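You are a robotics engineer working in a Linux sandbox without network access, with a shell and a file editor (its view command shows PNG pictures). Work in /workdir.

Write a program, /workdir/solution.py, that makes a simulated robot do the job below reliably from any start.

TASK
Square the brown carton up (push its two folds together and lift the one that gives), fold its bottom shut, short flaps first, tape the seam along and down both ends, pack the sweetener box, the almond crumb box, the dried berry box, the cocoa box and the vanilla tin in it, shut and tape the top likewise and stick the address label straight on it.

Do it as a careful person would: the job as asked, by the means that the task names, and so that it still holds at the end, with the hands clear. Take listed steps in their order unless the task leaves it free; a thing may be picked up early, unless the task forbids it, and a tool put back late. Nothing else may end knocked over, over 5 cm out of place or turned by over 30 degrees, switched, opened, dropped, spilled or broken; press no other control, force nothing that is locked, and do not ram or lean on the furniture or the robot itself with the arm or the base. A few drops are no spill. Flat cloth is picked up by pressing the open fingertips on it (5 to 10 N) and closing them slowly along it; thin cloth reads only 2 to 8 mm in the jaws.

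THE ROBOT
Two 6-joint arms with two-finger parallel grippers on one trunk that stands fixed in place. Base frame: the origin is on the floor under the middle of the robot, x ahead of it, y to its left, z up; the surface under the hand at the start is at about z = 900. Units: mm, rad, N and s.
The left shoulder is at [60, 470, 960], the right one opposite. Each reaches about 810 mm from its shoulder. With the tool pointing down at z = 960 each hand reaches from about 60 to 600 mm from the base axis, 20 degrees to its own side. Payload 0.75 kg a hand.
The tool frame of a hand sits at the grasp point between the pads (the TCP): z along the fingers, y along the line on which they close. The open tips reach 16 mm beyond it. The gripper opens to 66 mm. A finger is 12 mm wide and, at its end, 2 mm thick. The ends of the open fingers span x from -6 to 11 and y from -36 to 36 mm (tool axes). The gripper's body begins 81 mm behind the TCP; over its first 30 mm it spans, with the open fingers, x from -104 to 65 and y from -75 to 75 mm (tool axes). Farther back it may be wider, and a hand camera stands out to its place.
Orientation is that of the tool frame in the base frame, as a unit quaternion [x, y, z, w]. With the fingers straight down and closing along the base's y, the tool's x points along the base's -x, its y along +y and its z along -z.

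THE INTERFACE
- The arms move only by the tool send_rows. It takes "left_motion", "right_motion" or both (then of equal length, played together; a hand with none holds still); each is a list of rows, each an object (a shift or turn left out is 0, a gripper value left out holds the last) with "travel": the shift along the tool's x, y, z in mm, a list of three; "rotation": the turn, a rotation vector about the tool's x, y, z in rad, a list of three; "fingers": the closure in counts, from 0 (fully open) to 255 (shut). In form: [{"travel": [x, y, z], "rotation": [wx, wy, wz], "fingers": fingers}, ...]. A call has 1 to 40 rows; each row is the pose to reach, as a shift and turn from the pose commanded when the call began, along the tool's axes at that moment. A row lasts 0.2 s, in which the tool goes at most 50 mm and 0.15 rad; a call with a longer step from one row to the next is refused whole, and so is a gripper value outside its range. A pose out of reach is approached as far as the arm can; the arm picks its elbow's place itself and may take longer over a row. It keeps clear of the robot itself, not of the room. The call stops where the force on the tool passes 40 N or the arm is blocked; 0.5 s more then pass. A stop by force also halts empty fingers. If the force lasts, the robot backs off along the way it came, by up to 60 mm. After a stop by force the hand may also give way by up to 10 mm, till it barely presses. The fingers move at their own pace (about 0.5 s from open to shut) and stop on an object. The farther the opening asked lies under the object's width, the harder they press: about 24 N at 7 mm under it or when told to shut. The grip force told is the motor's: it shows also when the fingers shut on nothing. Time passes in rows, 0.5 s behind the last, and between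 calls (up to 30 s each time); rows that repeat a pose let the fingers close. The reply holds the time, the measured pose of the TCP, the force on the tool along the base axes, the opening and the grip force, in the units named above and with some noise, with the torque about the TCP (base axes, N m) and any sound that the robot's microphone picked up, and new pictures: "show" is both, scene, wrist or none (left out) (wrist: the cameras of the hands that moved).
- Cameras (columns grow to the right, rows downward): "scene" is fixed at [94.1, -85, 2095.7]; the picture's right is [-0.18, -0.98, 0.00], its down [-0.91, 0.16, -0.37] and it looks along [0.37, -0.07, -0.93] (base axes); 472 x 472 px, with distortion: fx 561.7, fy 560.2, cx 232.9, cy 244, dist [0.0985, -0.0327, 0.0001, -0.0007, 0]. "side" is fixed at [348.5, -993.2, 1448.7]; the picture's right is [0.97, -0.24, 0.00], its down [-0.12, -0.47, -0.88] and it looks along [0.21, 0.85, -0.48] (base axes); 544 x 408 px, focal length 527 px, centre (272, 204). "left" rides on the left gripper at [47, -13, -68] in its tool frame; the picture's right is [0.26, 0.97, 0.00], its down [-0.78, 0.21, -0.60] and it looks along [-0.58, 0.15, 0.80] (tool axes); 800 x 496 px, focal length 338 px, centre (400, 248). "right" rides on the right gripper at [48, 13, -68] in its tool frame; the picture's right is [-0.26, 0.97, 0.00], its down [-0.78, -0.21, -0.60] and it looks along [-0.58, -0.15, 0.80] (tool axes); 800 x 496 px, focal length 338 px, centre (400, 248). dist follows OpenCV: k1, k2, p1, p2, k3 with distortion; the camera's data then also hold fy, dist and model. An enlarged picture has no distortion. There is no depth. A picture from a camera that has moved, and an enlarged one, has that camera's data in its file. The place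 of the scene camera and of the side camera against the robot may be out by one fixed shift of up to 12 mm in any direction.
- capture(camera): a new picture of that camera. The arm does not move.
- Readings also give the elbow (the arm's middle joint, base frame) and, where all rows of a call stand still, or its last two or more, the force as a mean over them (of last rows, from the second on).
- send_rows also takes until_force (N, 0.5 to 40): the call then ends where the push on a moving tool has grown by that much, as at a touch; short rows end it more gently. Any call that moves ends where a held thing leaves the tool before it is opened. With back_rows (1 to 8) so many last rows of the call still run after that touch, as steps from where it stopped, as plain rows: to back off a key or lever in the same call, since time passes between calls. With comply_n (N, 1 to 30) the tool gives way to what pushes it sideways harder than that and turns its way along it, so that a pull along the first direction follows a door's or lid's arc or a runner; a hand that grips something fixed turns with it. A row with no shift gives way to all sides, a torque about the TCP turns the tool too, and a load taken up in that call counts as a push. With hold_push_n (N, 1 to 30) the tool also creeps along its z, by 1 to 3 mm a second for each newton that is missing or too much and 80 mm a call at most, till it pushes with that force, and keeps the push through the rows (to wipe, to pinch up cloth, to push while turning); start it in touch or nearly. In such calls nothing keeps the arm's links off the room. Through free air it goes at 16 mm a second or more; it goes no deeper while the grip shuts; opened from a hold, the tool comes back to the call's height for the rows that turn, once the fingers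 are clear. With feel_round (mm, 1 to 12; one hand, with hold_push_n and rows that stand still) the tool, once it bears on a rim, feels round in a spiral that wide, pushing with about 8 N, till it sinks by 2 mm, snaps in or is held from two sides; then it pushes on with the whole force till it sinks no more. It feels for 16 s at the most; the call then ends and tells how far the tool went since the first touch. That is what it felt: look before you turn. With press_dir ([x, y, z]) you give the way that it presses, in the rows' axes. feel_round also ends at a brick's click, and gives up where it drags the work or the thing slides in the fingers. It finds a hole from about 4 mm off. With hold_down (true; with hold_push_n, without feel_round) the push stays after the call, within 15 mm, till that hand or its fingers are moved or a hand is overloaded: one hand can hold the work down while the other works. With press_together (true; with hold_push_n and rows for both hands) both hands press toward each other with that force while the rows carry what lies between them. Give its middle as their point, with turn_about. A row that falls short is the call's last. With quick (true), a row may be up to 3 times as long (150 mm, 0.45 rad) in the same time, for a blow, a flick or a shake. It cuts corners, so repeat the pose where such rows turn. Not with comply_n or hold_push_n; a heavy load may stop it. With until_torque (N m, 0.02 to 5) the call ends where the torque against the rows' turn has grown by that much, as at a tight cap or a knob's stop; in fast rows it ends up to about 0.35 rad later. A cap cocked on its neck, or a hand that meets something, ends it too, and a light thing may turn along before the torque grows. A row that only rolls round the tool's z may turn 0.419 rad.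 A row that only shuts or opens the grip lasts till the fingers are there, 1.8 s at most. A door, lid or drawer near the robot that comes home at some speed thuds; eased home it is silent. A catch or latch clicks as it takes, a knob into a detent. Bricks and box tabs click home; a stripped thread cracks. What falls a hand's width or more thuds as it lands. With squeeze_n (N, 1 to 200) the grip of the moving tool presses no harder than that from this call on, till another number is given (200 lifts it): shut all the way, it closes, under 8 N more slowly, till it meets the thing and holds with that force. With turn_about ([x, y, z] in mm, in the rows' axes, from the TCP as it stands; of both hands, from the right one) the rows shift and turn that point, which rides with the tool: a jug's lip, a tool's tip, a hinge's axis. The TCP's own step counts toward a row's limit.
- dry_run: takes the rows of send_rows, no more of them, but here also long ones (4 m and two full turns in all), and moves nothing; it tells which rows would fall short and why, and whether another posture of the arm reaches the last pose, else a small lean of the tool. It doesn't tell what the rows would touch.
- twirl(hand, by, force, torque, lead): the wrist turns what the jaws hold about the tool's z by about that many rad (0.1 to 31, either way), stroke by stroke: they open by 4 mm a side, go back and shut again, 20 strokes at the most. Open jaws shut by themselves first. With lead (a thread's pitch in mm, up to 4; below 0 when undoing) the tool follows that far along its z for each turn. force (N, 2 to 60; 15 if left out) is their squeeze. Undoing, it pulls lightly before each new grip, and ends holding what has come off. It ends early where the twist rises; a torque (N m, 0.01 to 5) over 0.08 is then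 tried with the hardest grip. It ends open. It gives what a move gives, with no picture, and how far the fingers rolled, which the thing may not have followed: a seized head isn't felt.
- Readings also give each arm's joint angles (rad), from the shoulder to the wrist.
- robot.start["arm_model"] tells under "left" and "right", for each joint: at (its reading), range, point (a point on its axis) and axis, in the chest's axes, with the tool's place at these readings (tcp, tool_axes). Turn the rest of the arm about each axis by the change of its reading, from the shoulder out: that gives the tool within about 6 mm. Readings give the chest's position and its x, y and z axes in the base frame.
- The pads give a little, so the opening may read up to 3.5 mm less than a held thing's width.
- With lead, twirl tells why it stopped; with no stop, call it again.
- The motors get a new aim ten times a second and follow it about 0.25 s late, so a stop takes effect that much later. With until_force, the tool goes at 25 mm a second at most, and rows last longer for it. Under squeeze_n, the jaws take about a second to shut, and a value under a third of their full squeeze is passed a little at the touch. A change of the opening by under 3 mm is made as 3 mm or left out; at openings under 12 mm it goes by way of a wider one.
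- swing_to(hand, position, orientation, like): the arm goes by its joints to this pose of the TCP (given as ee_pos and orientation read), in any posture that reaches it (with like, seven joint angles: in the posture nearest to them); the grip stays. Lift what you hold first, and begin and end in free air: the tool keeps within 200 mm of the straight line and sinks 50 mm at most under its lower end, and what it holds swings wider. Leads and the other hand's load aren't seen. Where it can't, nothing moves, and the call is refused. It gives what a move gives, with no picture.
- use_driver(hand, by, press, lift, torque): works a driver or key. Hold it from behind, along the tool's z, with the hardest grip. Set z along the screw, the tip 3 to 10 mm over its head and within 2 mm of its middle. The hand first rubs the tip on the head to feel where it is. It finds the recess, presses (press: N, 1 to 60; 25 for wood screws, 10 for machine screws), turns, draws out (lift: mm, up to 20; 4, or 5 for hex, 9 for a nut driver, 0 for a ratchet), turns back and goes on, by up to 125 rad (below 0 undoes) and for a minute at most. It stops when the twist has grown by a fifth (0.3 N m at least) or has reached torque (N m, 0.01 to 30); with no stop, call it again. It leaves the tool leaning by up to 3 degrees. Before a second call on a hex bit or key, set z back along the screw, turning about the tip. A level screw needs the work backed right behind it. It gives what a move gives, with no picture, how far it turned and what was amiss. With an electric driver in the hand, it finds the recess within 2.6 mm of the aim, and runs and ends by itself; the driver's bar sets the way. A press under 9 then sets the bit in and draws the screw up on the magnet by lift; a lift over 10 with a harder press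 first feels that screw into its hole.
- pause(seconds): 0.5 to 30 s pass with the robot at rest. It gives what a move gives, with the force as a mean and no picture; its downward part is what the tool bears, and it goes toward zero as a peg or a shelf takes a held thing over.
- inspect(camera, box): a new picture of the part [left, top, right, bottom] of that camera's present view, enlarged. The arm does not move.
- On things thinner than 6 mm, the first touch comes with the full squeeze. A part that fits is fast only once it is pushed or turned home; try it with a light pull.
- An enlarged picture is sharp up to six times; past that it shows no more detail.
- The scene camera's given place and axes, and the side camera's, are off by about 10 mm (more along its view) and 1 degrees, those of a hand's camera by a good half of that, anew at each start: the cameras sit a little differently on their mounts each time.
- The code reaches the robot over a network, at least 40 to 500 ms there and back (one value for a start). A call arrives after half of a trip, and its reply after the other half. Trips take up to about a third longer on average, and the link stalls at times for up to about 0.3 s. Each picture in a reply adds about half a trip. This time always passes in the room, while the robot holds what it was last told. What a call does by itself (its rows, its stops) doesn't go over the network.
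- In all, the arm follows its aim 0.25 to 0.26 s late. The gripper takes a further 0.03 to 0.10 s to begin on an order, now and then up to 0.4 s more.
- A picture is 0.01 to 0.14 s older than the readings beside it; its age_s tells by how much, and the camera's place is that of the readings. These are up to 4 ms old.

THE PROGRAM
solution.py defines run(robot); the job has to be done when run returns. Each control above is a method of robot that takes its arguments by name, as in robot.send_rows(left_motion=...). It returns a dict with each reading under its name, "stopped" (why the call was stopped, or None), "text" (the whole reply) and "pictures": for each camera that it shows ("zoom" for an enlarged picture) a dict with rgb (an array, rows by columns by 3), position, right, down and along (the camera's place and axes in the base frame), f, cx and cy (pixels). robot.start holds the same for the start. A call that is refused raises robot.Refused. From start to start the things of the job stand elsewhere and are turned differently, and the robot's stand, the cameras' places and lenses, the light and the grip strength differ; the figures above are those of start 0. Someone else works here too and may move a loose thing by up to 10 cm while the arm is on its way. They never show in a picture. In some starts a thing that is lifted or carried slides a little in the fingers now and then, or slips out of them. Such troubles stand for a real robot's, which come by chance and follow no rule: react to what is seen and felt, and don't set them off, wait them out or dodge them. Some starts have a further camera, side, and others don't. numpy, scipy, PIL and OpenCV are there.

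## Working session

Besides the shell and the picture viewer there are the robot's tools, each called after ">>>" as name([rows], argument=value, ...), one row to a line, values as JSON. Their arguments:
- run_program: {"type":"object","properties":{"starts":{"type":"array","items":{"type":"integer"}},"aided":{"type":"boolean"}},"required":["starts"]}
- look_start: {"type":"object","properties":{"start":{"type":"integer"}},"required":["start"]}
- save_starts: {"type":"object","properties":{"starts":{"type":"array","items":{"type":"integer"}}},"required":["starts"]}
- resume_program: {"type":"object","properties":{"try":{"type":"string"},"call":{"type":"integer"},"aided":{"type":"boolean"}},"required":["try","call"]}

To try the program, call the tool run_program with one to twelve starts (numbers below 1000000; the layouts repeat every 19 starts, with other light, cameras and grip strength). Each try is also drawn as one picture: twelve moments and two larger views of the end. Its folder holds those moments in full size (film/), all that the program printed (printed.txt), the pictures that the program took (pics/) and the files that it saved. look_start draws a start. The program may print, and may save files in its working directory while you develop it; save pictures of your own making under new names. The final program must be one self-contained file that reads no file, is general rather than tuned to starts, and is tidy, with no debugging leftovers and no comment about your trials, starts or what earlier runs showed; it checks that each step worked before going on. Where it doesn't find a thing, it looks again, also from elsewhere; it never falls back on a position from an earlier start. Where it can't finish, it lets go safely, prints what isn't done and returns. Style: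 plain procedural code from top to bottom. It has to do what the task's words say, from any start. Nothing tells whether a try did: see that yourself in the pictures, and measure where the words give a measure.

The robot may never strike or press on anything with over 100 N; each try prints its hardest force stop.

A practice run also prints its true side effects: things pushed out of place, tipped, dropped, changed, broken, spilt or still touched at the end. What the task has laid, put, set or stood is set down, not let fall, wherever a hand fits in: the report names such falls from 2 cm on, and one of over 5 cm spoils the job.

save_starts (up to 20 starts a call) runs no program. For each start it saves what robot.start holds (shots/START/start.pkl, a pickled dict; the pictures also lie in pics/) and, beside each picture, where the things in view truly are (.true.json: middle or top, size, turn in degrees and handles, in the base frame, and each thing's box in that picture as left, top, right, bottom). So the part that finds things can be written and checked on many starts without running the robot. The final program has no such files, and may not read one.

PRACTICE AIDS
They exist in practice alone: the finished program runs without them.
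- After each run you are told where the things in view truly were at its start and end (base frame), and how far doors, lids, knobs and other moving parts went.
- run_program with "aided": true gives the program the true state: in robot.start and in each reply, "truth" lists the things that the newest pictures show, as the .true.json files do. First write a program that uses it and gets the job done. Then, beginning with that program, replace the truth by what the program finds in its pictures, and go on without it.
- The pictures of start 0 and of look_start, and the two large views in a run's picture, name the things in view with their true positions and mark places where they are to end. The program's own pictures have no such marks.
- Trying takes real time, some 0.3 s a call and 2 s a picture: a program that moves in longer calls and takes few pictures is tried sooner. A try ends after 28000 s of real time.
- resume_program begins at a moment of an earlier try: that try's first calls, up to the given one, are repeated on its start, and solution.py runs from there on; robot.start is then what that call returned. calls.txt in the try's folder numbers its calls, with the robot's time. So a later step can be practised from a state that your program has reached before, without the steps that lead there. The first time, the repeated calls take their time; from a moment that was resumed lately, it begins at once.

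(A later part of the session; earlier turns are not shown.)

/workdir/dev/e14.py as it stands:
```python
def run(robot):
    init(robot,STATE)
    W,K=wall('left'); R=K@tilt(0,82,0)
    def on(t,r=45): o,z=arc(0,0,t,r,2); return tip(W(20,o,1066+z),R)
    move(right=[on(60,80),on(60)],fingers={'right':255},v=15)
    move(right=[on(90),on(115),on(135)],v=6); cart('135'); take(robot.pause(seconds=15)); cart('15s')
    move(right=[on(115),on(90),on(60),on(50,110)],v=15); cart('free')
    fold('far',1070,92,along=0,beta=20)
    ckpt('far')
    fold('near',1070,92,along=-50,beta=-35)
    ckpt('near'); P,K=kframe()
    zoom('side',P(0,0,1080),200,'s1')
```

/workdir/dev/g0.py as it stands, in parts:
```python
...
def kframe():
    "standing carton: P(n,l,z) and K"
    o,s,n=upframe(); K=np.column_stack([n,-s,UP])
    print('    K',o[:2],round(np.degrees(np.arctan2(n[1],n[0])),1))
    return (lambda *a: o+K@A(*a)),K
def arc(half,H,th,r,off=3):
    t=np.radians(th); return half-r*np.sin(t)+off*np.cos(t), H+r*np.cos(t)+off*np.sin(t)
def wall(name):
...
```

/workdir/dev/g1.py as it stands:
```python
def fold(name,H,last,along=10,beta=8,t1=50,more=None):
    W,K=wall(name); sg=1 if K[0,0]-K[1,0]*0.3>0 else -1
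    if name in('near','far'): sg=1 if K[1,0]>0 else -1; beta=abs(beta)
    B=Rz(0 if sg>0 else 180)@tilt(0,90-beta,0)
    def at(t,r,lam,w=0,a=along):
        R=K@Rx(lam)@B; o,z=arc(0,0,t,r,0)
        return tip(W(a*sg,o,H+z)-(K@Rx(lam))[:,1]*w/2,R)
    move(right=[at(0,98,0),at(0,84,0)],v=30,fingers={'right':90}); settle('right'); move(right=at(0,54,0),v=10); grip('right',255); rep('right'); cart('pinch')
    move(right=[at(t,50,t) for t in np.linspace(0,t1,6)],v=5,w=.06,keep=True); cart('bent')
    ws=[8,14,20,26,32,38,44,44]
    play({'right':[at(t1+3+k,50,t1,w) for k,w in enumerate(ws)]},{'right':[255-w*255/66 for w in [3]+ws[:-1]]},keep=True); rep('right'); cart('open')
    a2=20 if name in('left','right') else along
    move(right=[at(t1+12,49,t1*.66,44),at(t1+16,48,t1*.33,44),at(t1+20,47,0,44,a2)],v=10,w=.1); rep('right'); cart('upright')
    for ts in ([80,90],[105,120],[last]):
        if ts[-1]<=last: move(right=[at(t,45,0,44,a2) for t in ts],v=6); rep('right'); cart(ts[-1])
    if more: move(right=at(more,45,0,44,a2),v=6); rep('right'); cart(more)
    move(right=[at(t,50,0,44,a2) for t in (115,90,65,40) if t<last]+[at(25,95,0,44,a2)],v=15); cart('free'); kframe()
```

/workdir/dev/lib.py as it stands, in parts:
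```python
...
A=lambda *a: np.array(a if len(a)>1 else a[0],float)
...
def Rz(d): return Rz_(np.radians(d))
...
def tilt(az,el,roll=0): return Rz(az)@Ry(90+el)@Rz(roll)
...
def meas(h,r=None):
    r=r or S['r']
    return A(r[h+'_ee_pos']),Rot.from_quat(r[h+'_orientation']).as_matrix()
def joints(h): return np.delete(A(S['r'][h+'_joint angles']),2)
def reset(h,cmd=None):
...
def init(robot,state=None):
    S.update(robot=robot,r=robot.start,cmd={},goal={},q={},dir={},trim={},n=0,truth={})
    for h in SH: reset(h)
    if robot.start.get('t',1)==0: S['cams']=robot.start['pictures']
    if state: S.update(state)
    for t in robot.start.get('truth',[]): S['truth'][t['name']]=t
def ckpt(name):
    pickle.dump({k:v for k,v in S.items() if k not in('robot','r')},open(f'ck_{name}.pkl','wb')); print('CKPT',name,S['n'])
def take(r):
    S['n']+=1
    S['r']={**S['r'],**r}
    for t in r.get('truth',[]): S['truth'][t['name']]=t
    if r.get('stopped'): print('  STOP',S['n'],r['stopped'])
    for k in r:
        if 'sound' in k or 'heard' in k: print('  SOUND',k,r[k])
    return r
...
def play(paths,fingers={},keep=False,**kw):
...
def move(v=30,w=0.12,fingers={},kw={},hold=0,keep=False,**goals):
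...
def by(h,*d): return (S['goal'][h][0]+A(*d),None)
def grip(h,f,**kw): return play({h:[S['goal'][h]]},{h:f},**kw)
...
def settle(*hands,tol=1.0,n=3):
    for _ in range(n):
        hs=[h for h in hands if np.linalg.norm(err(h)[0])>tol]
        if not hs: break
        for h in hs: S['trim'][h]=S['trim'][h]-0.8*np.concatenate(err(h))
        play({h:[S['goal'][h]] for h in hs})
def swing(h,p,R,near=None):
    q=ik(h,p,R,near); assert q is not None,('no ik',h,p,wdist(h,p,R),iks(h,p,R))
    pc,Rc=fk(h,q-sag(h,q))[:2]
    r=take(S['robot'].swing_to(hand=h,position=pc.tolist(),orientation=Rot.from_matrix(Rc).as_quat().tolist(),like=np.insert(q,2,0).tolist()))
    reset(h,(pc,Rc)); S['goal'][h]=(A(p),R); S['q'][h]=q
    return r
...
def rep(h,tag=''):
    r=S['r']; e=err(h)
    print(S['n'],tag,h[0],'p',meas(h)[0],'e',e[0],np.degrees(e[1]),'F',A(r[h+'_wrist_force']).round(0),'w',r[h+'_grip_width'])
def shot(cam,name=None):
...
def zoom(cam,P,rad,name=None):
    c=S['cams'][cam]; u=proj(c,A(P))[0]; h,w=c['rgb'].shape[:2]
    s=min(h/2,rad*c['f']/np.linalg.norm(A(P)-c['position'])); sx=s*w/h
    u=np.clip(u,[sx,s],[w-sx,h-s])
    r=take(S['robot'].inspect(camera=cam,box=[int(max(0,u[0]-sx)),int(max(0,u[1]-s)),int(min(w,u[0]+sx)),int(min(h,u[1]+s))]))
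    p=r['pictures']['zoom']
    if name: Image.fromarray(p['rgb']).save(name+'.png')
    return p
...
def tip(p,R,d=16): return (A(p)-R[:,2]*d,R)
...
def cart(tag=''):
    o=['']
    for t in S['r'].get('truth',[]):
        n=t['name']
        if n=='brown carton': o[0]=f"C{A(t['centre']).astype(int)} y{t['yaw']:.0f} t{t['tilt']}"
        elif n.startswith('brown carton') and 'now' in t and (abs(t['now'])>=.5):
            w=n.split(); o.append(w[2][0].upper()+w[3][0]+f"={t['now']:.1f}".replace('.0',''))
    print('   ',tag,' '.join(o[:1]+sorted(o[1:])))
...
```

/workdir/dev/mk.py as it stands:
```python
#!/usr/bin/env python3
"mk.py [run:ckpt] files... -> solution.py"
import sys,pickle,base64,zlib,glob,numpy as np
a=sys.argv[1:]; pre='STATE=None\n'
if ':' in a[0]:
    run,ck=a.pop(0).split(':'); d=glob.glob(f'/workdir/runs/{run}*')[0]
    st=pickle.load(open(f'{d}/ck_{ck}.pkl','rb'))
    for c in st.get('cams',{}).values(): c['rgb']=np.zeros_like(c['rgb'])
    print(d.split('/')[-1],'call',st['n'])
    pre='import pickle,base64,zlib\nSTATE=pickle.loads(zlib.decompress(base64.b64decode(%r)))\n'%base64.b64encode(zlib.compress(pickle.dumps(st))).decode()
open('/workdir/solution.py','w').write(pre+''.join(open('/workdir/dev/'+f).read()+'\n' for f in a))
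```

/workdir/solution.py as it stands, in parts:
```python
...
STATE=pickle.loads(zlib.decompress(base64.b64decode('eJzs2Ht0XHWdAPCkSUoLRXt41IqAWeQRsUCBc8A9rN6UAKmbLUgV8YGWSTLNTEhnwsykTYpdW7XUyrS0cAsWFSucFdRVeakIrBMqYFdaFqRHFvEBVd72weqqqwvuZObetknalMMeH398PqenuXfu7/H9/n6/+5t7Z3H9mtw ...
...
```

>>> resume_program(try="036_start16", call=99, aided=true)

```text
start 16: the program crashed; ended at 239 s after 4 calls; force stops 0; side effects: none; picture: runs/037_start16/film.png
truly, at the start (base frame, mm): brown carton middle [475.0, -195.0, 902.0], turned -90.0 degrees; sweetener box middle [560.0, 120.0, 932.0], turned -90.0 degrees; brown carton inside top [432.0, -195.0, 976.0], turned -90.0 degrees; almond crumb box middle [560.0, 40.0, 932.0], turned -90.0 degrees; dried berry box middle [385.0, 175.0, 931.0], turned -90.0 degrees; cocoa box middle [385.0, 265.0, 931.0], turned -90.0 degrees; vanilla tin middle [400.0, 80.0, 934.0], turned -90.0 degrees; address label middle [521.0, 250.0, 989.0], turned -90.0 degrees; brown carton left bottom flap middle [393.0, -162.0, 908.0], turned to 0.0 degrees (shut 90.0, open 0.0); brown carton front bottom flap middle [389.0, -195.0, 902.0], turned to 0.0 degrees (shut 90.0, open 0.0); brown carton left wall middle [475.0, -162.0, 908.0], turned to 2.0 degrees (shut 90.0, open 0.0); brown carton back bottom flap middle [389.0, -340.0, 911.0], turned to 0.0 degrees (shut 90.0, open 0.0); brown carton left top flap middle [556.0, -162.0, 908.0], turned to 0.0 degrees (shut 90.0, open 0.0); brown carton right bottom flap middle [393.0, -373.0, 904.0], turned to -0.0 degrees (shut 90.0, open 0.0); brown carton front top flap middle [560.0, -195.0, 902.0], turned to 0.0 degrees (shut 90.0, open 0.0); brown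 carton back wall middle [475.0, -340.0, 911.0], turned to 178.0 degrees (shut 90.0, open 0.0)
truly, at the end (base frame, mm): brown carton middle [324.0, -332.0, 1021.0], turned -72.0 degrees; sweetener box middle [560.0, 120.0, 932.0], turned -90.0 degrees; brown carton inside top [394.0, -309.0, 1064.0], turned -72.0 degrees; almond crumb box middle [560.0, 40.0, 932.0], turned -90.0 degrees; dried berry box middle [385.0, 175.0, 931.0], turned -90.0 degrees; cocoa box middle [385.0, 265.0, 931.0], turned -90.0 degrees; vanilla tin middle [400.0, 80.0, 934.0], turned -90.0 degrees; address label middle [521.0, 250.0, 989.0], turned -90.0 degrees; brown carton back bottom flap middle [471.0, -287.0, 1106.0], turned to -7.5 degrees (shut 90.0, open 0.0); brown carton left bottom flap middle [372.0, -243.0, 1075.0], turned to 75.3 degrees (shut 90.0, open 0.0); brown carton front bottom flap middle [323.0, -332.0, 1107.0], turned to -0.8 degrees (shut 90.0, open 0.0); brown carton right bottom flap middle [418.0, -378.0, 1073.0], turned to 78.0 degrees (shut 90.0, open 0.0); brown carton back wall middle [466.0, -289.0, 1021.0], turned to 91.4 degrees (shut 90.0, open 0.0); brown carton left wall middle [362.0, -209.0, 1021.0], turned to 88.6 degrees (shut 90.0, open 0.0); brown carton right wall middle [429.0, -412.0, 1021.0], turned to 88.6 degrees (shut 90.0, open 0.0); brown carton back top flap middle [466.0, -289.0, 936.0], turned to 1.1 degrees (shut 90.0, open 0.0)
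truly, parts that move: brown carton left bottom flap turns from 90 (shut) to 0 (open) degrees: 0 at the start, 0 to 137.7 on the way, 75.3 at the end; brown carton front bottom flap turns from 90 (shut) to 0 (open) degrees: 0 at the start, -0.8 to 1.3 on the way, -0.8 at the end; brown carton left wall turns from 90 (shut) to 0 (open) degrees: 2 at the start, 2 to 89.1 on the way, 88.6 at the end; brown carton back bottom flap turns from 90 (shut) to 0 (open) degrees: 0 at the start, -7.7 to 0 on the way, -7.5 at the end; brown carton left top flap turns from 90 (shut) to 0 (open) degrees: 0 at the start, -1.1 to 0 on the way, -1.1 at the end; brown carton right bottom flap turns from 90 (shut) to 0 (open) degrees: -0 at the start, -1 to 144.9 on the way, 78 at the end; brown carton front top flap turns from 90 (shut) to 0 (open) degrees: 0 at the start, 0 to 0.6 on the way, 0.4 at the end; brown carton back wall turns from 90 (shut) to 0 (open) degrees: 178 at the start, 90.9 to 178 on the way, 91.4 at the end
    135 C[ 325 -334 1021] y-72 t90 Bb=-7.5 Bt=1.6 Bw=91.2 Fb=-0.8 Lb=127.9 Lt=-1.1 Lw=88.8 Rb=78
    15s C[ 325 -334 1021] y-72 t90 Bb=-7.5 Bt=1.6 Bw=91.2 Fb=-0.8 Lb=130.2 Lt=-1.1 Lw=88.8 Rb=78
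    free C[ 324 -332 1021] y-72 t90 Bb=-7.5 Bt=1.1 Bw=91.4 Fb=-0.8 Lb=75.3 Lt=-1.1 Lw=88.6 Rb=78 Rw=88.6
Traceback (most recent call last):
  File "solution.py", line 301, in run
    fold('far',1070,92,along=0,beta=20)
    ~~~~^^^^^^^^^^^^^^^^^^^^^^^^^^^^^^^
  File "solution.py", line 283, in fold
    move(right=[at(0,98,0),at(0,84,0)],v=30,fingers={'right':90}); settle('right'); move(right=at(0,54,0),v=10); grip('right',255); rep('right'); cart('pinch')
    ~~~~^^^^^^^^^^^^^^^^^^^^^^^^^^^^^^^^^^^^^^^^^^^^^^^^^^^^^^^^^
  File "solution.py", line 135, in move
    return play(paths,fingers,keep,**kw)
  File "solution.py", line 97, in play
    for h,path in paths.items(): cm[h],st[h]=commands(h,(list(path)+[path[-1]]*n)[:n],keep)
                                             ~~~~~~~~^^^^^^^^^^^^^^^^^^^^^^^^^^^^^^^^^^^^^^
  File "solution.py", line 91, in commands
    if qn is None or np.abs(qn-q).max()>0.9: raise ValueError(f'{h} cannot reach {p} z={R[:,2]*100} d={wdist(h,p,R):.0f} q={q} -> {iks(h,p,R)}')
                                             ^^^^^^^^^^^^^^^^^^^^^^^^^^^^^^^^^^^^^^^^^^^^^^^^^^^^^^^^^^^^^^^^^^^^^^^^^^^^^^^^^^^^^^^^^^^^^^^^^^^
ValueError: right cannot reach [ 466.1 -294.7 1183. ] z=[-10.6  32.5 -94. ] d=603 q=[ 0.3  0.4  0.6  0.4  2.1 -1.3] -> [array([ 0.3,  0.5,  0.4,  0.4,  2.2, -1.4]), array([ 0.3,  0.5,  0.4, -2.7, -2.2,  1.8])]
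```

```bash
cd /workdir/dev; cat > dry.py <<'E'
"dry check of ../solution.py from its embedded STATE: perfect tracking, static truth"
import os,sys,io,contextlib
src=open('/workdir/solution.py').read(); G={}; exec(compile(src,'solution.py','exec'),G)
np,S,Rot=G['np'],G['S'],G['Rot']; st=G['STATE']
os.chdir('/tmp')
class R:
    def read(s,g=None,q=None):
        g=g or S['goal']; q=q or S['q']; r={'text':'','t':1,'truth':[]}
        for h in('left','right'):
            r[h+'_ee_pos']=g[h][0].tolist(); r[h+'_orientation']=Rot.from_matrix(g[h][1]).as_quat().tolist()
            r[h+'_joint angles']=np.insert(q[h],2,0).tolist(); r[h+'_wrist_force']=[0,0,0]; r[h+'_grip_width']=0
        return r
    def send_rows(s,**k): return s.read()
    def pause(s,**k): return s.read()
    def swing_to(s,hand,position,orientation,like):
        q=dict(S['q']); q[hand]=np.delete(like,2); g=dict(S['goal']); g[hand]=G['fk'](hand,q[hand])[:2]; return s.read(g,q)
r=R(); r.start=r.read(st['goal'],st['q'])
G['zoom']=G['shot']=lambda *a,**k: None
def touch(h,d,far,step=4): G['move'](**{h:G['by'](h,G['unit'](d)*far/2)}); return True
G['touch']=touch
import traceback
try:
    with contextlib.redirect_stdout(io.StringIO()): G['run'](r)
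    print('dry ok',S['n']-st['n'],'calls')
except Exception as e:
    tb=traceback.extract_tb(e.__traceback__); L=src.split('\n')
    for f in tb[1:-3] if isinstance(e,ValueError) else tb[1:]: print(f.name,':',L[f.lineno-1].strip()[:150] if f.filename=='solution.py' else f.line)
    print(repr(e)[:300])
E
sed -i "s/fold('far',1070,92,along=0,beta=20)/fold('far',1070,92,along=0,beta=38)/; s/along=-50,beta=-35/along=-50,beta=40/; s/on(135)\],v=6); cart('135')/on(135),on(152)],v=6); cart('152')/" e14.py; ./mk.py 036:l lib.py g0.py g1.py e14.py; python3 dry.py
```

```text
036_start16 call 99
run : fold('near',1070,92,along=-50,beta=40)
fold : move(right=[at(t,50,t) for t in np.linspace(0,t1,6)],v=5,w=.06,keep=True); cart('bent')
ValueError('right cannot reach [ 370.9 -382.1 1125.4] z=[-52.6  50.4 -68.5] d=515 q=[-0.   0.2  1.3  0.6  2.2 -1.6] -> [array([-0. ,  0.2,  1.3,  0.6,  2.2, -1.5]), array([-0. ,  0.2,  1.3, -2.5, -2.2,  1.6])]')
```

```bash
cd /workdir/dev; python3 - <<'E'
s=open('g1.py').read()
s=s.replace("more=None):","more=None,to=None):")
s=s.replace("cart('pinch')\n","""cart('pinch')
    if to:
        P,K0=kframe(); D=Rz(to[2])@K0.T; W0=W; o0=P(0,0,0)
        W=lambda *a: A(to[0],to[1],0)+D@(W0(*a)-o0); K=D@K
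        move(right=at(0,55,0),v=8,w=.04); cart('moved'); kframe()
""")
open('g1.py','w').write(s)
E
sed -i "s/    fold('far',1070,92,along=0,beta=38)/    fold('near',1070,92,along=-30,beta=38,to=(400,-290,-18))/; s/    fold('near',1070,92,along=-50,beta=40)/    fold('far',1070,92,along=0,beta=40,to=(385,-222,20))/; s/ckpt('far')/ckpt('x')/; s/ckpt('near')/ckpt('far')/; s/ckpt('x')/ckpt('near')/" e14.py; ./mk.py 036:l lib.py g0.py g1.py e14.py; python3 dry.py
```

```text
036_start16 call 99
dry ok 24 calls
```

>>> resume_program(try="036_start16", call=99, aided=true)

```text
start 16: the program ran to its end; ended at 298 s after 30 calls; force stops 0; side effects: none; picture: runs/038_start16/film.png
truly, at the start (base frame, mm): brown carton middle [475.0, -195.0, 902.0], turned -90.0 degrees; sweetener box middle [560.0, 120.0, 932.0], turned -90.0 degrees; brown carton inside top [432.0, -195.0, 976.0], turned -90.0 degrees; almond crumb box middle [560.0, 40.0, 932.0], turned -90.0 degrees; dried berry box middle [385.0, 175.0, 931.0], turned -90.0 degrees; cocoa box middle [385.0, 265.0, 931.0], turned -90.0 degrees; vanilla tin middle [400.0, 80.0, 934.0], turned -90.0 degrees; address label middle [521.0, 250.0, 989.0], turned -90.0 degrees; brown carton left bottom flap middle [393.0, -162.0, 908.0], turned to 0.0 degrees (shut 90.0, open 0.0); brown carton front bottom flap middle [389.0, -195.0, 902.0], turned to 0.0 degrees (shut 90.0, open 0.0); brown carton left wall middle [475.0, -162.0, 908.0], turned to 2.0 degrees (shut 90.0, open 0.0); brown carton back bottom flap middle [389.0, -340.0, 911.0], turned to 0.0 degrees (shut 90.0, open 0.0); brown carton left top flap middle [556.0, -162.0, 908.0], turned to 0.0 degrees (shut 90.0,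 open 0.0); brown carton right bottom flap middle [393.0, -373.0, 904.0], turned to -0.0 degrees (shut 90.0, open 0.0); brown carton front top flap middle [560.0, -195.0, 902.0], turned to 0.0 degrees (shut 90.0, open 0.0); brown carton back wall middle [475.0, -340.0, 911.0], turned to 178.0 degrees (shut 90.0, open 0.0)
truly, at the end (base frame, mm): brown carton middle [261.0, -275.0, 1021.0], turned -65.0 degrees; sweetener box middle [560.0, 120.0, 932.0], turned -90.0 degrees; brown carton inside top [328.0, -244.0, 1064.0], turned -65.0 degrees; almond crumb box middle [560.0, 40.0, 932.0], turned -90.0 degrees; dried berry box middle [385.0, 175.0, 931.0], turned -90.0 degrees; cocoa box middle [385.0, 265.0, 931.0], turned -90.0 degrees; vanilla tin middle [400.0, 80.0, 934.0], turned -90.0 degrees; address label middle [521.0, 250.0, 989.0], turned -90.0 degrees; brown carton back bottom flap middle [395.0, -217.0, 1106.0], turned to 4.6 degrees (shut 90.0, open 0.0); brown carton right bottom flap middle [359.0, -309.0, 1073.0], turned to 78.4 degrees (shut 90.0, open 0.0); brown carton left bottom flap middle [299.0, -182.0, 1071.0], turned to 81.0 degrees (shut 90.0, open 0.0); brown carton back wall middle [397.0, -216.0, 1021.0], turned to 91.2 degrees (shut 90.0, open 0.0); brown carton front bottom flap middle [263.0, -274.0, 1106.0], turned to 3.9 degrees (shut 90.0, open 0.0); brown carton right wall middle [374.0, -343.0, 1021.0], turned to 88.8 degrees (shut 90.0, open 0.0); brown carton left wall middle [284.0, -148.0, 1021.0], turned to 88.8 degrees (shut 90.0, open 0.0); brown carton back top flap middle [398.0, -215.0, 936.0], turned to -0.7 degrees (shut 90.0, open 0.0)
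truly, parts that move: brown carton left bottom flap turns from 90 (shut) to 0 (open) degrees: 0 at the start, 0 to 135.7 on the way, 81 at the end; brown carton front bottom flap turns from 90 (shut) to 0 (open) degrees: 0 at the start, -1.5 to 18.7 on the way, 3.9 at the end; brown carton left wall turns from 90 (shut) to 0 (open) degrees: 2 at the start, 2 to 91.4 on the way, 88.8 at the end; brown carton back bottom flap turns from 90 (shut) to 0 (open) degrees: 0 at the start, -7.5 to 19.6 on the way, 4.6 at the end; brown carton left top flap turns from 90 (shut) to 0 (open) degrees: 0 at the start, -1.1 to 0 on the way, -1.1 at the end; brown carton right bottom flap turns from 90 (shut) to 0 (open) degrees: -0 at the start, -0 to 88.5 on the way, 78.4 at the end; brown carton front top flap turns from 90 (shut) to 0 (open) degrees: 0 at the start, -2 to 0.5 on the way, -0.9 at the end; brown carton back wall turns from 90 (shut) to 0 (open) degrees: 178 at the start, 88.6 to 178 on the way, 91.2 at the end
0.9 Lw=88.6 Rb=77.9 Rw=88.6
    K [ 394.  -292.5] 21.7
    moved C[ 324 -267 1023] y-106 t90 Bb=-7.5 Bw=91.5 Fb=-1.5 Ft=0.5 Lb=80.9 Lw=88.5 Rb=77.9 Rw=88.5
    K [ 395. -289.] -17.2
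    bent C[ 342 -269 1021] y-107 t91 Bb=-7.5 Bw=90.7 Fb=18.7 Ft=-1.6 Lb=82.2 Lw=89.3 Rb=78.8 Rw=89.3
111  r p [ 375.2 -323.  1094.6] e [-1.1  3.9  8.3] [ 0.9 -1.1  0.5] F [-7.  2.  4.] w 44.2
    open C[ 378 -282 1021] y-100 t90 Bb=-7.4 Bw=91.4 Fb=10.6 Ft=-2 Lb=81.7 Lw=88.6 Rb=88.5 Rw=88.6
112  r p [ 374.4 -327.3 1100.2] e [-1.1 -0.8  1.5] [ 0.1 -0.  -0.5] F [6. 0. 4.] w 43.5
    upright C[ 380 -285 1021] y-99 t90 Bb=-7.4 Bw=91.9 Fb=6.1 Ft=-1.3 Lb=81 Lw=88.1 Rb=78.5 Rw=88.1
113  r p [ 377.9 -326.5 1092.1] e [1.7 0.3 9.5] [ 0.2 -1.8 -0.3] F [ 2. -0. 13.] w 43.5
    90 C[ 381 -284 1021] y-99 t90 Bb=-7.4 Bw=91.7 Fb=7.5 Ft=-1.2 Lb=81.1 Lw=88.3 Rb=81.7 Rw=88.3
114  r p [ 377.7 -326.3 1092.2] e [ 1.5  0.5 11.2] [ 0.5 -2.1 -0.3] F [ 4. -0. 16.] w 43.5
    92 C[ 380 -284 1021] y-99 t90 Bb=-7.4 Bw=91.7 Fb=7.6 Ft=-0.9 Lb=81.1 Lw=88.3 Rb=81.5 Rw=88.3
    free C[ 380 -284 1021] y-99 t90 Bb=-7.4 Bw=91.5 Fb=6 Ft=-0.9 Lb=81.1 Lw=88.5 Rb=78.5 Rw=88.5
    K [ 453.5 -297. ] -10.0
CKPT near 115
121  r p [ 525.4 -319.5 1133. ] e [ 2.   0.3 -3.3] [ 0.1  0.1 -0.1] F [13.  0.  5.] w 2.5
    pinch C[ 379 -295 1021] y-94 t90 Bt=1.1 Bw=91.6 Fb=5.6 Lb=81 Lw=88.4 Rb=78.4 Rw=88.4
    K [ 453.  -302.5] -5.8
    moved C[ 319 -260 1021] y-68 t88 Bt=1.1 Bw=88.6 Fb=5.6 Lb=81 Lw=91.4 Rb=78.3 Rw=91.4
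    K [ 387. -230.] 23.8
    bent C[ 297 -260 1020] y-67 t87 Bb=19.6 Bt=1 Bw=89.5 Fb=5.2 Lb=82.4 Lw=90.5 Rb=79.3 Rw=90.5
124  r p [ 394.1 -226.4 1108.6] e [ 2.   0.5 22.6] [ 2.1 -2.5 -1. ] F [ 5.  1. 15.] w 44.4
    open C[ 278 -268 1021] y-66 t90 Bb=17.7 Bt=-2.7 Bw=89.8 Fb=3.9 Lb=81.3 Lw=90.2 Rb=79.6 Rw=90.2
125  r p [ 391.6 -226.3 1098.4] e [-1.2  0.4  0.1] [ 0.1 -0.1 -0.3] F [-8. -2. -4.] w 45.2
    upright C[ 261 -275 1021] y-65 t90 Bb=5 Bt=-1 Bw=91.5 Fb=3.9 Lb=81.1 Lw=88.5 Rb=78.4 Rw=88.5
126  r p [ 393.  -226.3 1093.3] e [ 1.   0.7 11. ] [ 0.9 -1.2 -0.1] F [ 6.  2. 15.] w 45.2
    90 C[ 261 -274 1021] y-65 t90 Bb=6 Bt=-0.5 Bw=91.5 Fb=3.9 Lb=81.1 Lw=88.5 Rb=78.4 Rw=88.5
127  r p [ 393.  -226.2 1093.4] e [ 1.   0.8 12.7] [ 1.3 -1.6 -0.2] F [ 5.  1. 17.] w 45.2
    92 C[ 261 -274 1021] y-65 t90 Bb=6.4 Bt=-0.5 Bw=91.5 Fb=3.9 Lb=81 Lw=88.5 Rb=78.4 Rw=88.5
    free C[ 261 -275 1021] y-65 t90 Bb=4.6 Bt=-0.7 Bw=91.2 Fb=3.9 Lb=81 Lw=88.8 Rb=78.4 Rw=88.8
    K [ 329.  -245.5] 23.5
CKPT far 128
    K [ 329.  -245.5] 23.5
```

```bash
cd /workdir/dev
cat > e14.py <<'E'
def run(robot):
    init(robot,STATE)
    for name,sg,times in (('left',1,(30,60)),('right',-1,(30,30))):
      for tm in times:
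        W,K=wall(name); R=K@Rz(0 if sg>0 else 180)@tilt(0,82,0)
        def on(t,r=45): o,z=arc(0,0,t,r,2); return tip(W(20*sg,o,1066+z),R)
        move(right=[on(60,110),on(60)],fingers={'right':255},v=15)
        move(right=[on(90),on(115),on(135),on(152) if sg>0 else on(150,40)],v=6); cart('152')
        for k in range(tm//30): take(robot.pause(seconds=30))
        cart(tm); rep('right')
        move(right=[on(115),on(90),on(60),on(50,110)],v=15); cart('free')
    take(robot.pause(seconds=30)); cart('later')
    ckpt('set')
E
./mk.py 036:l lib.py g0.py g1.py e14.py; python3 dry.py
```

```text
036_start16 call 99
dry ok 18 calls
```

>>> resume_program(try="036_start16", call=99, aided=true)

```text
start 16: the program ran to its end; ended at 437 s after 18 calls; force stops 0; side effects: none; picture: runs/039_start16/film.png
truly, at the start (base frame, mm): brown carton middle [475.0, -195.0, 902.0], turned -90.0 degrees; sweetener box middle [560.0, 120.0, 932.0], turned -90.0 degrees; brown carton inside top [432.0, -195.0, 976.0], turned -90.0 degrees; almond crumb box middle [560.0, 40.0, 932.0], turned -90.0 degrees; dried berry box middle [385.0, 175.0, 931.0], turned -90.0 degrees; cocoa box middle [385.0, 265.0, 931.0], turned -90.0 degrees; vanilla tin middle [400.0, 80.0, 934.0], turned -90.0 degrees; address label middle [521.0, 250.0, 989.0], turned -90.0 degrees; brown carton left bottom flap middle [393.0, -162.0, 908.0], turned to 0.0 degrees (shut 90.0, open 0.0); brown carton front bottom flap middle [389.0, -195.0, 902.0], turned to 0.0 degrees (shut 90.0, open 0.0); brown carton left wall middle [475.0, -162.0, 908.0], turned to 2.0 degrees (shut 90.0, open 0.0); brown carton back bottom flap middle [389.0, -340.0, 911.0], turned to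 0.0 degrees (shut 90.0, open 0.0); brown carton left top flap middle [556.0, -162.0, 908.0], turned to 0.0 degrees (shut 90.0, open 0.0); brown carton right bottom flap middle [393.0, -373.0, 904.0], turned to -0.0 degrees (shut 90.0, open 0.0); brown carton front top flap middle [560.0, -195.0, 902.0], turned to 0.0 degrees (shut 90.0, open 0.0); brown carton back wall middle [475.0, -340.0, 911.0], turned to 178.0 degrees (shut 90.0, open 0.0)
truly, at the end (base frame, mm): brown carton middle [325.0, -327.0, 1021.0], turned -74.0 degrees; sweetener box middle [560.0, 120.0, 932.0], turned -90.0 degrees; brown carton inside top [397.0, -306.0, 1064.0], turned -74.0 degrees; almond crumb box middle [560.0, 40.0, 932.0], turned -90.0 degrees; dried berry box middle [385.0, 175.0, 931.0], turned -90.0 degrees; cocoa box middle [385.0, 265.0, 931.0], turned -90.0 degrees; vanilla tin middle [400.0, 80.0, 934.0], turned -90.0 degrees; address label middle [521.0, 250.0, 989.0], turned -90.0 degrees; brown carton back bottom flap middle [475.0, -291.0, 1106.0], turned to -7.3 degrees (shut 90.0, open 0.0); brown carton right bottom flap middle [418.0, -377.0, 1073.0], turned to 78.5 degrees (shut 90.0, open 0.0); brown carton front bottom flap middle [325.0, -327.0, 1107.0], turned to -0.7 degrees (shut 90.0, open 0.0); brown carton left bottom flap middle [377.0, -242.0, 1072.0], turned to 80.8 degrees (shut 90.0, open 0.0); brown carton back wall middle [470.0, -293.0, 1021.0], turned to 92.7 degrees (shut 90.0, open 0.0); brown carton right wall middle [427.0, -412.0, 1021.0], turned to 87.3 degrees (shut 90.0, open 0.0); brown carton left wall middle [369.0, -207.0, 1021.0], turned to 87.3 degrees (shut 90.0, open 0.0); brown carton back top flap middle [470.0, -293.0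, 936.0], turned to 0.4 degrees (shut 90.0, open 0.0)
truly, parts that move: brown carton left bottom flap turns from 90 (shut) to 0 (open) degrees: 0 at the start, 0 to 135.6 on the way, 80.8 at the end; brown carton front bottom flap turns from 90 (shut) to 0 (open) degrees: 0 at the start, -0.8 to 0 on the way, -0.7 at the end; brown carton left wall turns from 90 (shut) to 0 (open) degrees: 2 at the start, 2 to 88.8 on the way, 87.3 at the end; brown carton back bottom flap turns from 90 (shut) to 0 (open) degrees: 0 at the start, -7.5 to 0 on the way, -7.3 at the end; brown carton left top flap turns from 90 (shut) to 0 (open) degrees: 0 at the start, -1.1 to 0 on the way, -1 at the end; brown carton right bottom flap turns from 90 (shut) to 0 (open) degrees: -0 at the start, -0 to 133.6 on the way, 78.5 at the end; brown carton front top flap turns from 90 (shut) to 0 (open) degrees: 0 at the start, 0 to 0 on the way, 0 at the end; brown carton back wall turns from 90 (shut) to 0 (open) degrees: 178 at the start, 91.2 to 178 on the way, 92.7 at the end
    152 C[ 323 -328 1021] y-71 t90 Bb=-7.5 Bt=1.5 Bw=91.7 Fb=-0.8 Lb=135.5 Lt=-1.1 Lw=88.3 Rb=78
    30 C[ 322 -323 1021] y-71 t90 Bb=-7.5 Bt=1.2 Bw=91.9 Fb=-0.8 Lb=135.6 Lt=-1.1 Lw=88.1 Rb=77.9
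102  r p [ 386.5 -231.1 1043.8] e [ 0.4 -2.3  0.7] [-0.4 -0.3 -0.3] F [-0. -1.  2.] w 0.0
    free C[ 321 -320 1021] y-71 t90 Bb=-7.5 Bt=0.8 Bw=92.2 Fb=-0.8 Lb=81 Lw=87.8 Rb=77.9 Rw=87.8
    152 C[ 321 -313 1021] y-70 t90 Bb=-7.5 Bt=1.3 Bw=92.3 Fb=-0.8 Lb=135.4 Lt=-1.1 Lw=87.7 Rb=77.9
    60 C[ 318 -307 1021] y-70 t90 Bb=-7.4 Bt=1.1 Bw=92.5 Fb=-0.7 Lb=135.4 Lt=-1 Lw=87.5 Rb=77.8
107  r p [ 381.8 -217.  1041.6] e [ 0.7 -0.9 -1.5] [-0.6 -0.2 -0.2] F [ 0. -0.  3.] w 0.0
    free C[ 318 -306 1021] y-70 t90 Bb=-7.4 Bt=0.8 Bw=92.7 Fb=-0.7 Lb=81 Lw=87.3 Rb=77.8 Rw=87.3
    152 C[ 323 -313 1021] y-73 t90 Bb=-7.4 Bt=0.8 Bw=92.8 Fb=-0.7 Lb=80.9 Rb=133.6 Rt=0.9 Rw=87.2
    30 C[ 323 -315 1021] y-73 t90 Bb=-7.3 Bt=0.7 Bw=92.8 Fb=-0.7 Lb=80.9 Rb=133.3 Rt=0.8 Rw=87.2
111  r p [ 432.7 -356.5 1051.2] e [-2.4  0.3  3. ] [ 0.  -0.5 -0. ] F [2. 2. 2.] w 0.0
    free C[ 322 -315 1021] y-73 t90 Bb=-7.3 Bt=0.6 Bw=92.7 Fb=-0.7 Lb=80.8 Lw=87.3 Rb=78.5 Rw=87.3
    152 C[ 326 -324 1021] y-74 t90 Bb=-7.3 Bt=0.6 Bw=92.8 Fb=-0.7 Lb=80.8 Rb=133.3 Rt=0.8 Rw=87.2
    30 C[ 326 -325 1021] y-74 t90 Bb=-7.3 Bt=0.5 Bw=92.8 Fb=-0.7 Lb=80.8 Rb=133.6 Rt=0.8 Rw=87.2
115  r p [ 433.8 -370.1 1052.1] e [-2.4  1.4  3.9] [ 0.2 -0.5  0.1] F [1. 2. 2.] w 0.0
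    free C[ 325 -327 1021] y-74 t90 Bb=-7.3 Bw=92.7 Fb=-0.7 Lb=80.8 Lw=87.3 Rb=78.5 Rw=87.3
    later C[ 325 -327 1021] y-74 t90 Bb=-7.3 Bw=92.7 Fb=-0.7 Lb=80.8 Lw=87.3 Rb=78.5 Rw=87.3
CKPT set 117
```

```bash
cd /workdir/dev; cat >> g1.py <<'E'
def crease(name,H,w1=21,hold=8):
    W,K=wall(name); sg=1 if name=='left' else -1; R=K@Rz(0 if sg>0 else 180)@tilt(0,82,0)
    def on(t,r=42,w=66): o,z=arc(0,0,t,r,1.5); return tip(W(20*sg,o+w/2,H+z),R)
    move(right=[on(35,100),on(60,48)],fingers={'right':0},v=20); settle('right')
    move(right=[on(90),on(112),on(130)],v=7); cart('130')
    ws=np.linspace(66,w1,8); play({'right':[on(t,42,w) for t,w in zip(np.linspace(130,152,8),ws)]},{'right':[255-w*255/66 for w in ws]})
    take(robot.pause(seconds=hold)); rep('right'); cart('squeezed')
    play({'right':[on(t,42,w) for t,w in zip(np.linspace(152,130,4),np.linspace(w1,66,4))]},{'right':[255-w*255/66 for w in np.linspace(w1,66,4)]})
    move(right=[on(105),on(80),on(35,100)],v=15); cart('free')
E
sed -i 's/take(robot.pause/take(S["robot"].pause/' g1.py
cat > e14.py <<'E'
def run(robot):
    init(robot,STATE)
    crease('right',1066); crease('left',1066); ckpt('creased')
    fold('near',1070,92,along=-30,beta=38,to=(400,-290,-18))
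    ckpt('near')
    fold('far',1070,92,along=0,beta=40,to=(385,-222,20))
    ckpt('far'); P,K=kframe()
    zoom('side',P(0,0,1080),200,'s1')
E
./mk.py 039:set lib.py g0.py g1.py e14.py; python3 dry.py
```

```text
039_start16 call 117
dry ok 32 calls
```

>>> resume_program(try="039_start16", call=117, aided=true)

```text
start 16: the program ran to its end; ended at 549 s after 45 calls; force stops 0; side effects: none; picture: runs/040_start16/film.png
truly, at the start (base frame, mm): brown carton middle [475.0, -195.0, 902.0], turned -90.0 degrees; sweetener box middle [560.0, 120.0, 932.0], turned -90.0 degrees; brown carton inside top [432.0, -195.0, 976.0], turned -90.0 degrees; almond crumb box middle [560.0, 40.0, 932.0], turned -90.0 degrees; dried berry box middle [385.0, 175.0, 931.0], turned -90.0 degrees; cocoa box middle [385.0, 265.0, 931.0], turned -90.0 degrees; vanilla tin middle [400.0, 80.0, 934.0], turned -90.0 degrees; address label middle [521.0, 250.0, 989.0], turned -90.0 degrees; brown carton left bottom flap middle [393.0, -162.0, 908.0], turned to 0.0 degrees (shut 90.0, open 0.0); brown carton front bottom flap middle [389.0, -195.0, 902.0], turned to 0.0 degrees (shut 90.0, open 0.0); brown carton left wall middle [475.0, -162.0, 908.0], turned to 2.0 degrees (shut 90.0, open 0.0); brown carton back bottom flap middle [389.0, -340.0, 911.0], turned to 0.0 degrees (shut 90.0, open 0.0); brown carton left top flap middle [556.0, -162.0, 908.0], turned to 0.0 degrees (shut 90.0, open 0.0); brown carton right bottom flap middle [393.0, -373.0, 904.0], turned to -0.0 degrees (shut 90.0, open 0.0); brown carton front top flap middle [560.0, -195.0, 902.0], turned to 0.0 degrees (shut 90.0, open 0.0); brown carton back wall middle [475.0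, -340.0, 911.0], turned to 178.0 degrees (shut 90.0, open 0.0)
truly, at the end (base frame, mm): brown carton middle [273.0, -257.0, 1021.0], turned -72.0 degrees; sweetener box middle [560.0, 120.0, 932.0], turned -90.0 degrees; brown carton inside top [343.0, -234.0, 1064.0], turned -72.0 degrees; almond crumb box middle [560.0, 40.0, 932.0], turned -90.0 degrees; dried berry box middle [385.0, 175.0, 931.0], turned -90.0 degrees; cocoa box middle [385.0, 265.0, 931.0], turned -90.0 degrees; vanilla tin middle [400.0, 80.0, 934.0], turned -90.0 degrees; address label middle [521.0, 250.0, 989.0], turned -90.0 degrees; brown carton back bottom flap middle [403.0, -214.0, 1105.0], turned to 18.0 degrees (shut 90.0, open 0.0); brown carton right bottom flap middle [365.0, -300.0, 1069.0], turned to 85.5 degrees (shut 90.0, open 0.0); brown carton front bottom flap middle [271.0, -258.0, 1107.0], turned to -2.6 degrees (shut 90.0, open 0.0); brown carton left bottom flap middle [321.0, -167.0, 1065.0], turned to 90.9 degrees (shut 90.0, open 0.0); brown carton back wall middle [414.0, -210.0, 1021.0], turned to 89.9 degrees (shut 90.0, open 0.0); brown carton right wall middle [377.0, -335.0, 1021.0], turned to 90.1 degrees (shut 90.0, open 0.0); brown carton left wall middle [310.0, -132.0, 1021.0], turned to 90.1 degrees (shut 90.0, open 0.0); brown carton back top flap middle [414.0, -210.0, 936.0], turned to -0.9 degrees (shut 90.0, open 0.0)
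truly, parts that move: brown carton left bottom flap turns from 90 (shut) to 0 (open) degrees: 0 at the start, 0 to 150.8 on the way, 90.9 at the end; brown carton front bottom flap turns from 90 (shut) to 0 (open) degrees: 0 at the start, -17.7 to 40.4 on the way, -2.6 at the end; brown carton left wall turns from 90 (shut) to 0 (open) degrees: 2 at the start, 2 to 92.5 on the way, 90.1 at the end; brown carton back bottom flap turns from 90 (shut) to 0 (open) degrees: 0 at the start, -14.1 to 43.6 on the way, 18 at the end; brown carton left top flap turns from 90 (shut) to 0 (open) degrees: 0 at the start, -1.1 to 0 on the way, -0.9 at the end; brown carton right bottom flap turns from 90 (shut) to 0 (open) degrees: -0 at the start, -0 to 149.1 on the way, 85.5 at the end; brown carton front top flap turns from 90 (shut) to 0 (open) degrees: 0 at the start, -1.7 to 0.8 on the way, -1.4 at the end; brown carton back wall turns from 90 (shut) to 0 (open) degrees: 178 at the start, 87.5 to 178 on the way, 89.9 at the end
3 Rw=88.7
    K [ 400.  -308.5] 21.7
    moved C[ 324 -268 1022] y-106 t90 Bb=-7.2 Bw=91.4 Fb=-2.1 Ft=0.8 Lb=91.2 Lw=88.6 Rb=85.3 Rw=88.6
    K [ 395.  -290.5] -17.6
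    bent C[ 324 -269 1024] y-106 t91 Bb=-14.1 Bw=91.8 Fb=40.4 Ft=0.8 Lb=91.2 Lw=88.2 Rb=85.3 Rw=88.2
144  r p [ 375.3 -324.1 1097.4] e [ 0.1  4.1 11.1] [ 1.2 -1.5  0.4] F [-7.  2.  3.] w 42.1
    open C[ 344 -280 1021] y-100 t90 Bb=-6.7 Bw=92.6 Fb=31.8 Ft=-0.6 Lb=91.1 Lw=87.4 Rb=85.7 Rw=87.4
145  r p [ 373.8 -327.3 1106.5] e [-0.5  0.5  7.8] [ 1.  -0.8 -0.1] F [ 6. -1.  4.] w 42.3
    upright C[ 356 -285 1021] y-97 t90 Bb=-6.7 Bw=92.7 Fb=17.8 Ft=-0.6 Lb=91.1 Lw=87.3 Rb=86.4 Rw=87.3
146  r p [ 374.4 -327.6 1092.2] e [-0.7  0.5  9.6] [ 0.9 -1.4 -0.1] F [1. 0. 4.] w 42.3
    90 C[ 361 -285 1021] y-97 t90 Bb=-6.7 Bw=92.7 Fb=17.8 Ft=-1.7 Lb=91.1 Lw=87.3 Rb=86.4 Rw=87.3
147  r p [ 374.8 -327.7 1090.3] e [-0.3  0.4  9.3] [ 0.9 -1.4 -0.2] F [ 0. -1.  5.] w 42.3
    92 C[ 362 -285 1021] y-97 t90 Bb=-6.7 Bw=92.7 Fb=17.8 Ft=-1.6 Lb=91.1 Lw=87.3 Rb=86.4 Rw=87.3
    free C[ 363 -285 1021] y-97 t90 Bb=-6.7 Bw=92.7 Fb=17.8 Ft=-1.4 Lb=91.1 Lw=87.3 Rb=86.4 Rw=87.3
    K [ 436.5 -297. ] -9.3
CKPT near 148
154  r p [ 506.4 -319.  1134.5] e [-0.4 -0.1 -1.8] [0.3 0.1 0. ] F [-2. -0. -0.] w 2.5
    pinch C[ 360 -300 1021] y-92 t90 Bb=0.8 Bt=1.3 Bw=91.5 Fb=17.7 Lb=91.1 Lw=88.5 Rb=85.6 Rw=88.5
    K [ 434.  -304.5] -3.5
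    moved C[ 323 -257 1021] y-68 t86 Bb=-1.7 Bt=1.3 Bw=88.5 Fb=17.6 Lb=91 Lw=91.5 Rb=85.5 Rw=91.5
    K [ 391.  -227.5] 23.5
    bent C[ 323 -247 1021] y-70 t85 Bb=43.6 Bt=1.3 Bw=87.5 Fb=-17.7 Lb=91 Lw=92.5 Rb=85.4 Rw=92.5
157  r p [ 394.  -224.5 1099.9] e [ 0.4  0.9 13.9] [ 1.6 -1.3 -0.3] F [6. 1. 7.] w 44.2
    open C[ 287 -255 1021] y-73 t90 Bb=30.2 Bw=87.5 Fb=-2.7 Lb=90.9 Lw=92.5 Rb=85.9 Rw=92.5
158  r p [ 394.3 -224.1 1106.9] e [0.1 1.2 8.6] [ 1.  -1.3  0.1] F [-7. -1. -4.] w 43.8
    upright C[ 280 -255 1021] y-73 t90 Bb=20.1 Bw=88.3 Fb=-2.7 Lb=90.9 Lw=91.7 Rb=85.5 Rw=91.7
159  r p [ 395.7 -224.  1091.6] e [2.3 1.5 9.3] [ 1.2 -1.2 -0.2] F [2. 1. 4.] w 43.8
    90 C[ 276 -256 1021] y-73 t90 Bb=19.4 Bt=-1.2 Bw=88.5 Fb=-2.6 Lb=90.9 Lw=91.5 Rb=85.5 Rw=91.5
160  r p [ 395.9 -223.7 1091. ] e [ 2.5  1.8 10.3] [ 1.3 -1.4 -0.3] F [7. 3. 9.] w 44.0
    92 C[ 276 -256 1021] y-73 t90 Bb=20 Bt=-0.8 Bw=88.5 Fb=-2.6 Lb=90.9 Lw=91.5 Rb=85.5 Rw=91.5
    free C[ 273 -257 1021] y-72 t90 Bb=18 Bt=-0.9 Bw=89.9 Fb=-2.6 Lb=90.9 Lw=90.1 Rb=85.5 Rw=90.1
    K [ 343.5 -233.5] 18.4
CKPT far 161
    K [ 343.5 -233.5] 18.4
```

```bash
cd /workdir/dev
cat >> g1.py <<'E'
def shift(to,H,along=0,beta=35):
    W,K=wall('far'); R=K@Rz(180)@tilt(0,90-beta,0)
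    move(right=[tip(W(-along,0,H+98),R),tip(W(-along,0,H+84),R)],v=30,fingers={'right':90}); settle('right'); move(right=tip(W(-along,0,H+54),R),v=10); grip('right',255)
    P,K0=kframe(); D=Rz(to[2])@K0.T; p,R=S['goal']['right']
    move(right=(A(to[0],to[1],0)+D@(p-P(0,0,0)),D@R),v=8,w=.04); move(right=by('right',0,0,-3)); grip('right',150); move(right=by('right',*(-(D@R)[:,2]*50)),v=15); cart('moved')
def longflaps(H,l=75,r=56):
    P,K=kframe(); RL=K@tilt(-90,33,180); RR=K@tilt(90,50,0)
    def L(t,off=7): n,z=arc(72.5,H,t,r,off); return tip(P(-n,l,z),RL)
    def R(t,off=7): n,z=arc(72.5,H,t,r,off); return tip(P(n,l,z),RR)
    swing('left',*tip(P(-120,l+90,H+90),RL))
    move(right=tip(P(110,l-40,H+100),RR),fingers={'right':255})
    move(left=L(0,30),right=R(0,30),fingers={'left':255},v=20); settle('left','right')
    for ts in ([0,15,30],[45,60],[75,90]):
        move(left=[L(t,7-t/15) for t in ts],right=[R(t,7-t/15) for t in ts],v=7); rep('left'); rep('right'); cart()
    move(left=by('left',0,0,-12),right=by('right',0,0,-8),keep=True); take(S['robot'].pause(seconds=8)); rep('left'); cart('held')
    zoom('side',P(0,0,H),200,'s0')
    move(left=[L(70),L(45),L(30,30)],right=[R(70),R(45),R(30,30)],v=12); cart('free')
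E
cat > e14.py <<'E'
def run(robot):
    init(robot,STATE)
    shift((385,-222,20),1070); ckpt('moved')
    longflaps(1070); ckpt('long'); kframe()
E
grep CKPT ../runs/040_start16/printed.txt; ./mk.py 040:creased lib.py g0.py g1.py e14.py; python3 dry.py
```

```text
CKPT creased 135
CKPT near 148
CKPT far 161
040_start16 call 135
run : longflaps(1070); ckpt('long'); kframe()
longflaps : swing('left',*tip(P(-120,l+90,H+90),RL))
swing : q=ik(h,p,R,near); assert q is not None,('no ik',h,p,wdist(h,p,R),iks(h,p,R))
AssertionError(('no ik', 'left', array([ 228.9, -182.2, 1168.7]), np.float64(597.790544856004), [array([ 1.3,  0.7,  0.5, -0.1,  1. , -3.1]), array([ 1.3,  0.7,  0.5,  3.1, -1. ,  0.1])]))
```

```bash
cd /workdir/dev; python3 - <<'E'
s=open('g1.py').read()
s=s.replace("cart('moved')\ndef longflaps","""cart('moved')
    if S.get('dry'):
        for n,t in S['truth'].items():
            if 'brown carton' in n and 'centre' in t: t['centre']=A(to[0],to[1],0)+D@(A(t['centre'])-P(0,0,0))
def longflaps""").replace("l=75,r=56","l=84,r=56").replace("tilt(-90,33,180)","tilt(-90,36,0)").replace("swing('left',*tip(P(-120,l+90,H+90),RL))","move(left=tip(P(-110,l+90,H+80),RL))")
open('g1.py','w').write(s)
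s=open('dry.py').read().replace("os.chdir","st['dry']=True\nos.chdir"); open('dry.py','w').write(s)
E
./mk.py 040:creased lib.py g0.py g1.py e14.py; python3 dry.py
```

```text
040_start16 call 135
run : longflaps(1070); ckpt('long'); kframe()
longflaps : move(right=tip(P(110,l-40,H+100),RR),fingers={'right':255})
ValueError('right cannot reach [ 469.9 -206.  1177.5] z=[-20.8  56.  -80.2] d=608 q=[ 0.3  0.6  0.5  0.7  2.1 -1.3] -> []')
```

```bash
cd /workdir/dev; sed -i 's/RR=K@tilt(90,50,0)/RR=K@tilt(80,42,0)/; s/tip(P(110,l-40,H+100),RR)/tip(P(100,l-40,H+88),RR)/' g1.py; ./mk.py 040:creased lib.py g0.py g1.py e14.py; python3 dry.py
```

```text
040_start16 call 135
dry ok 16 calls
```

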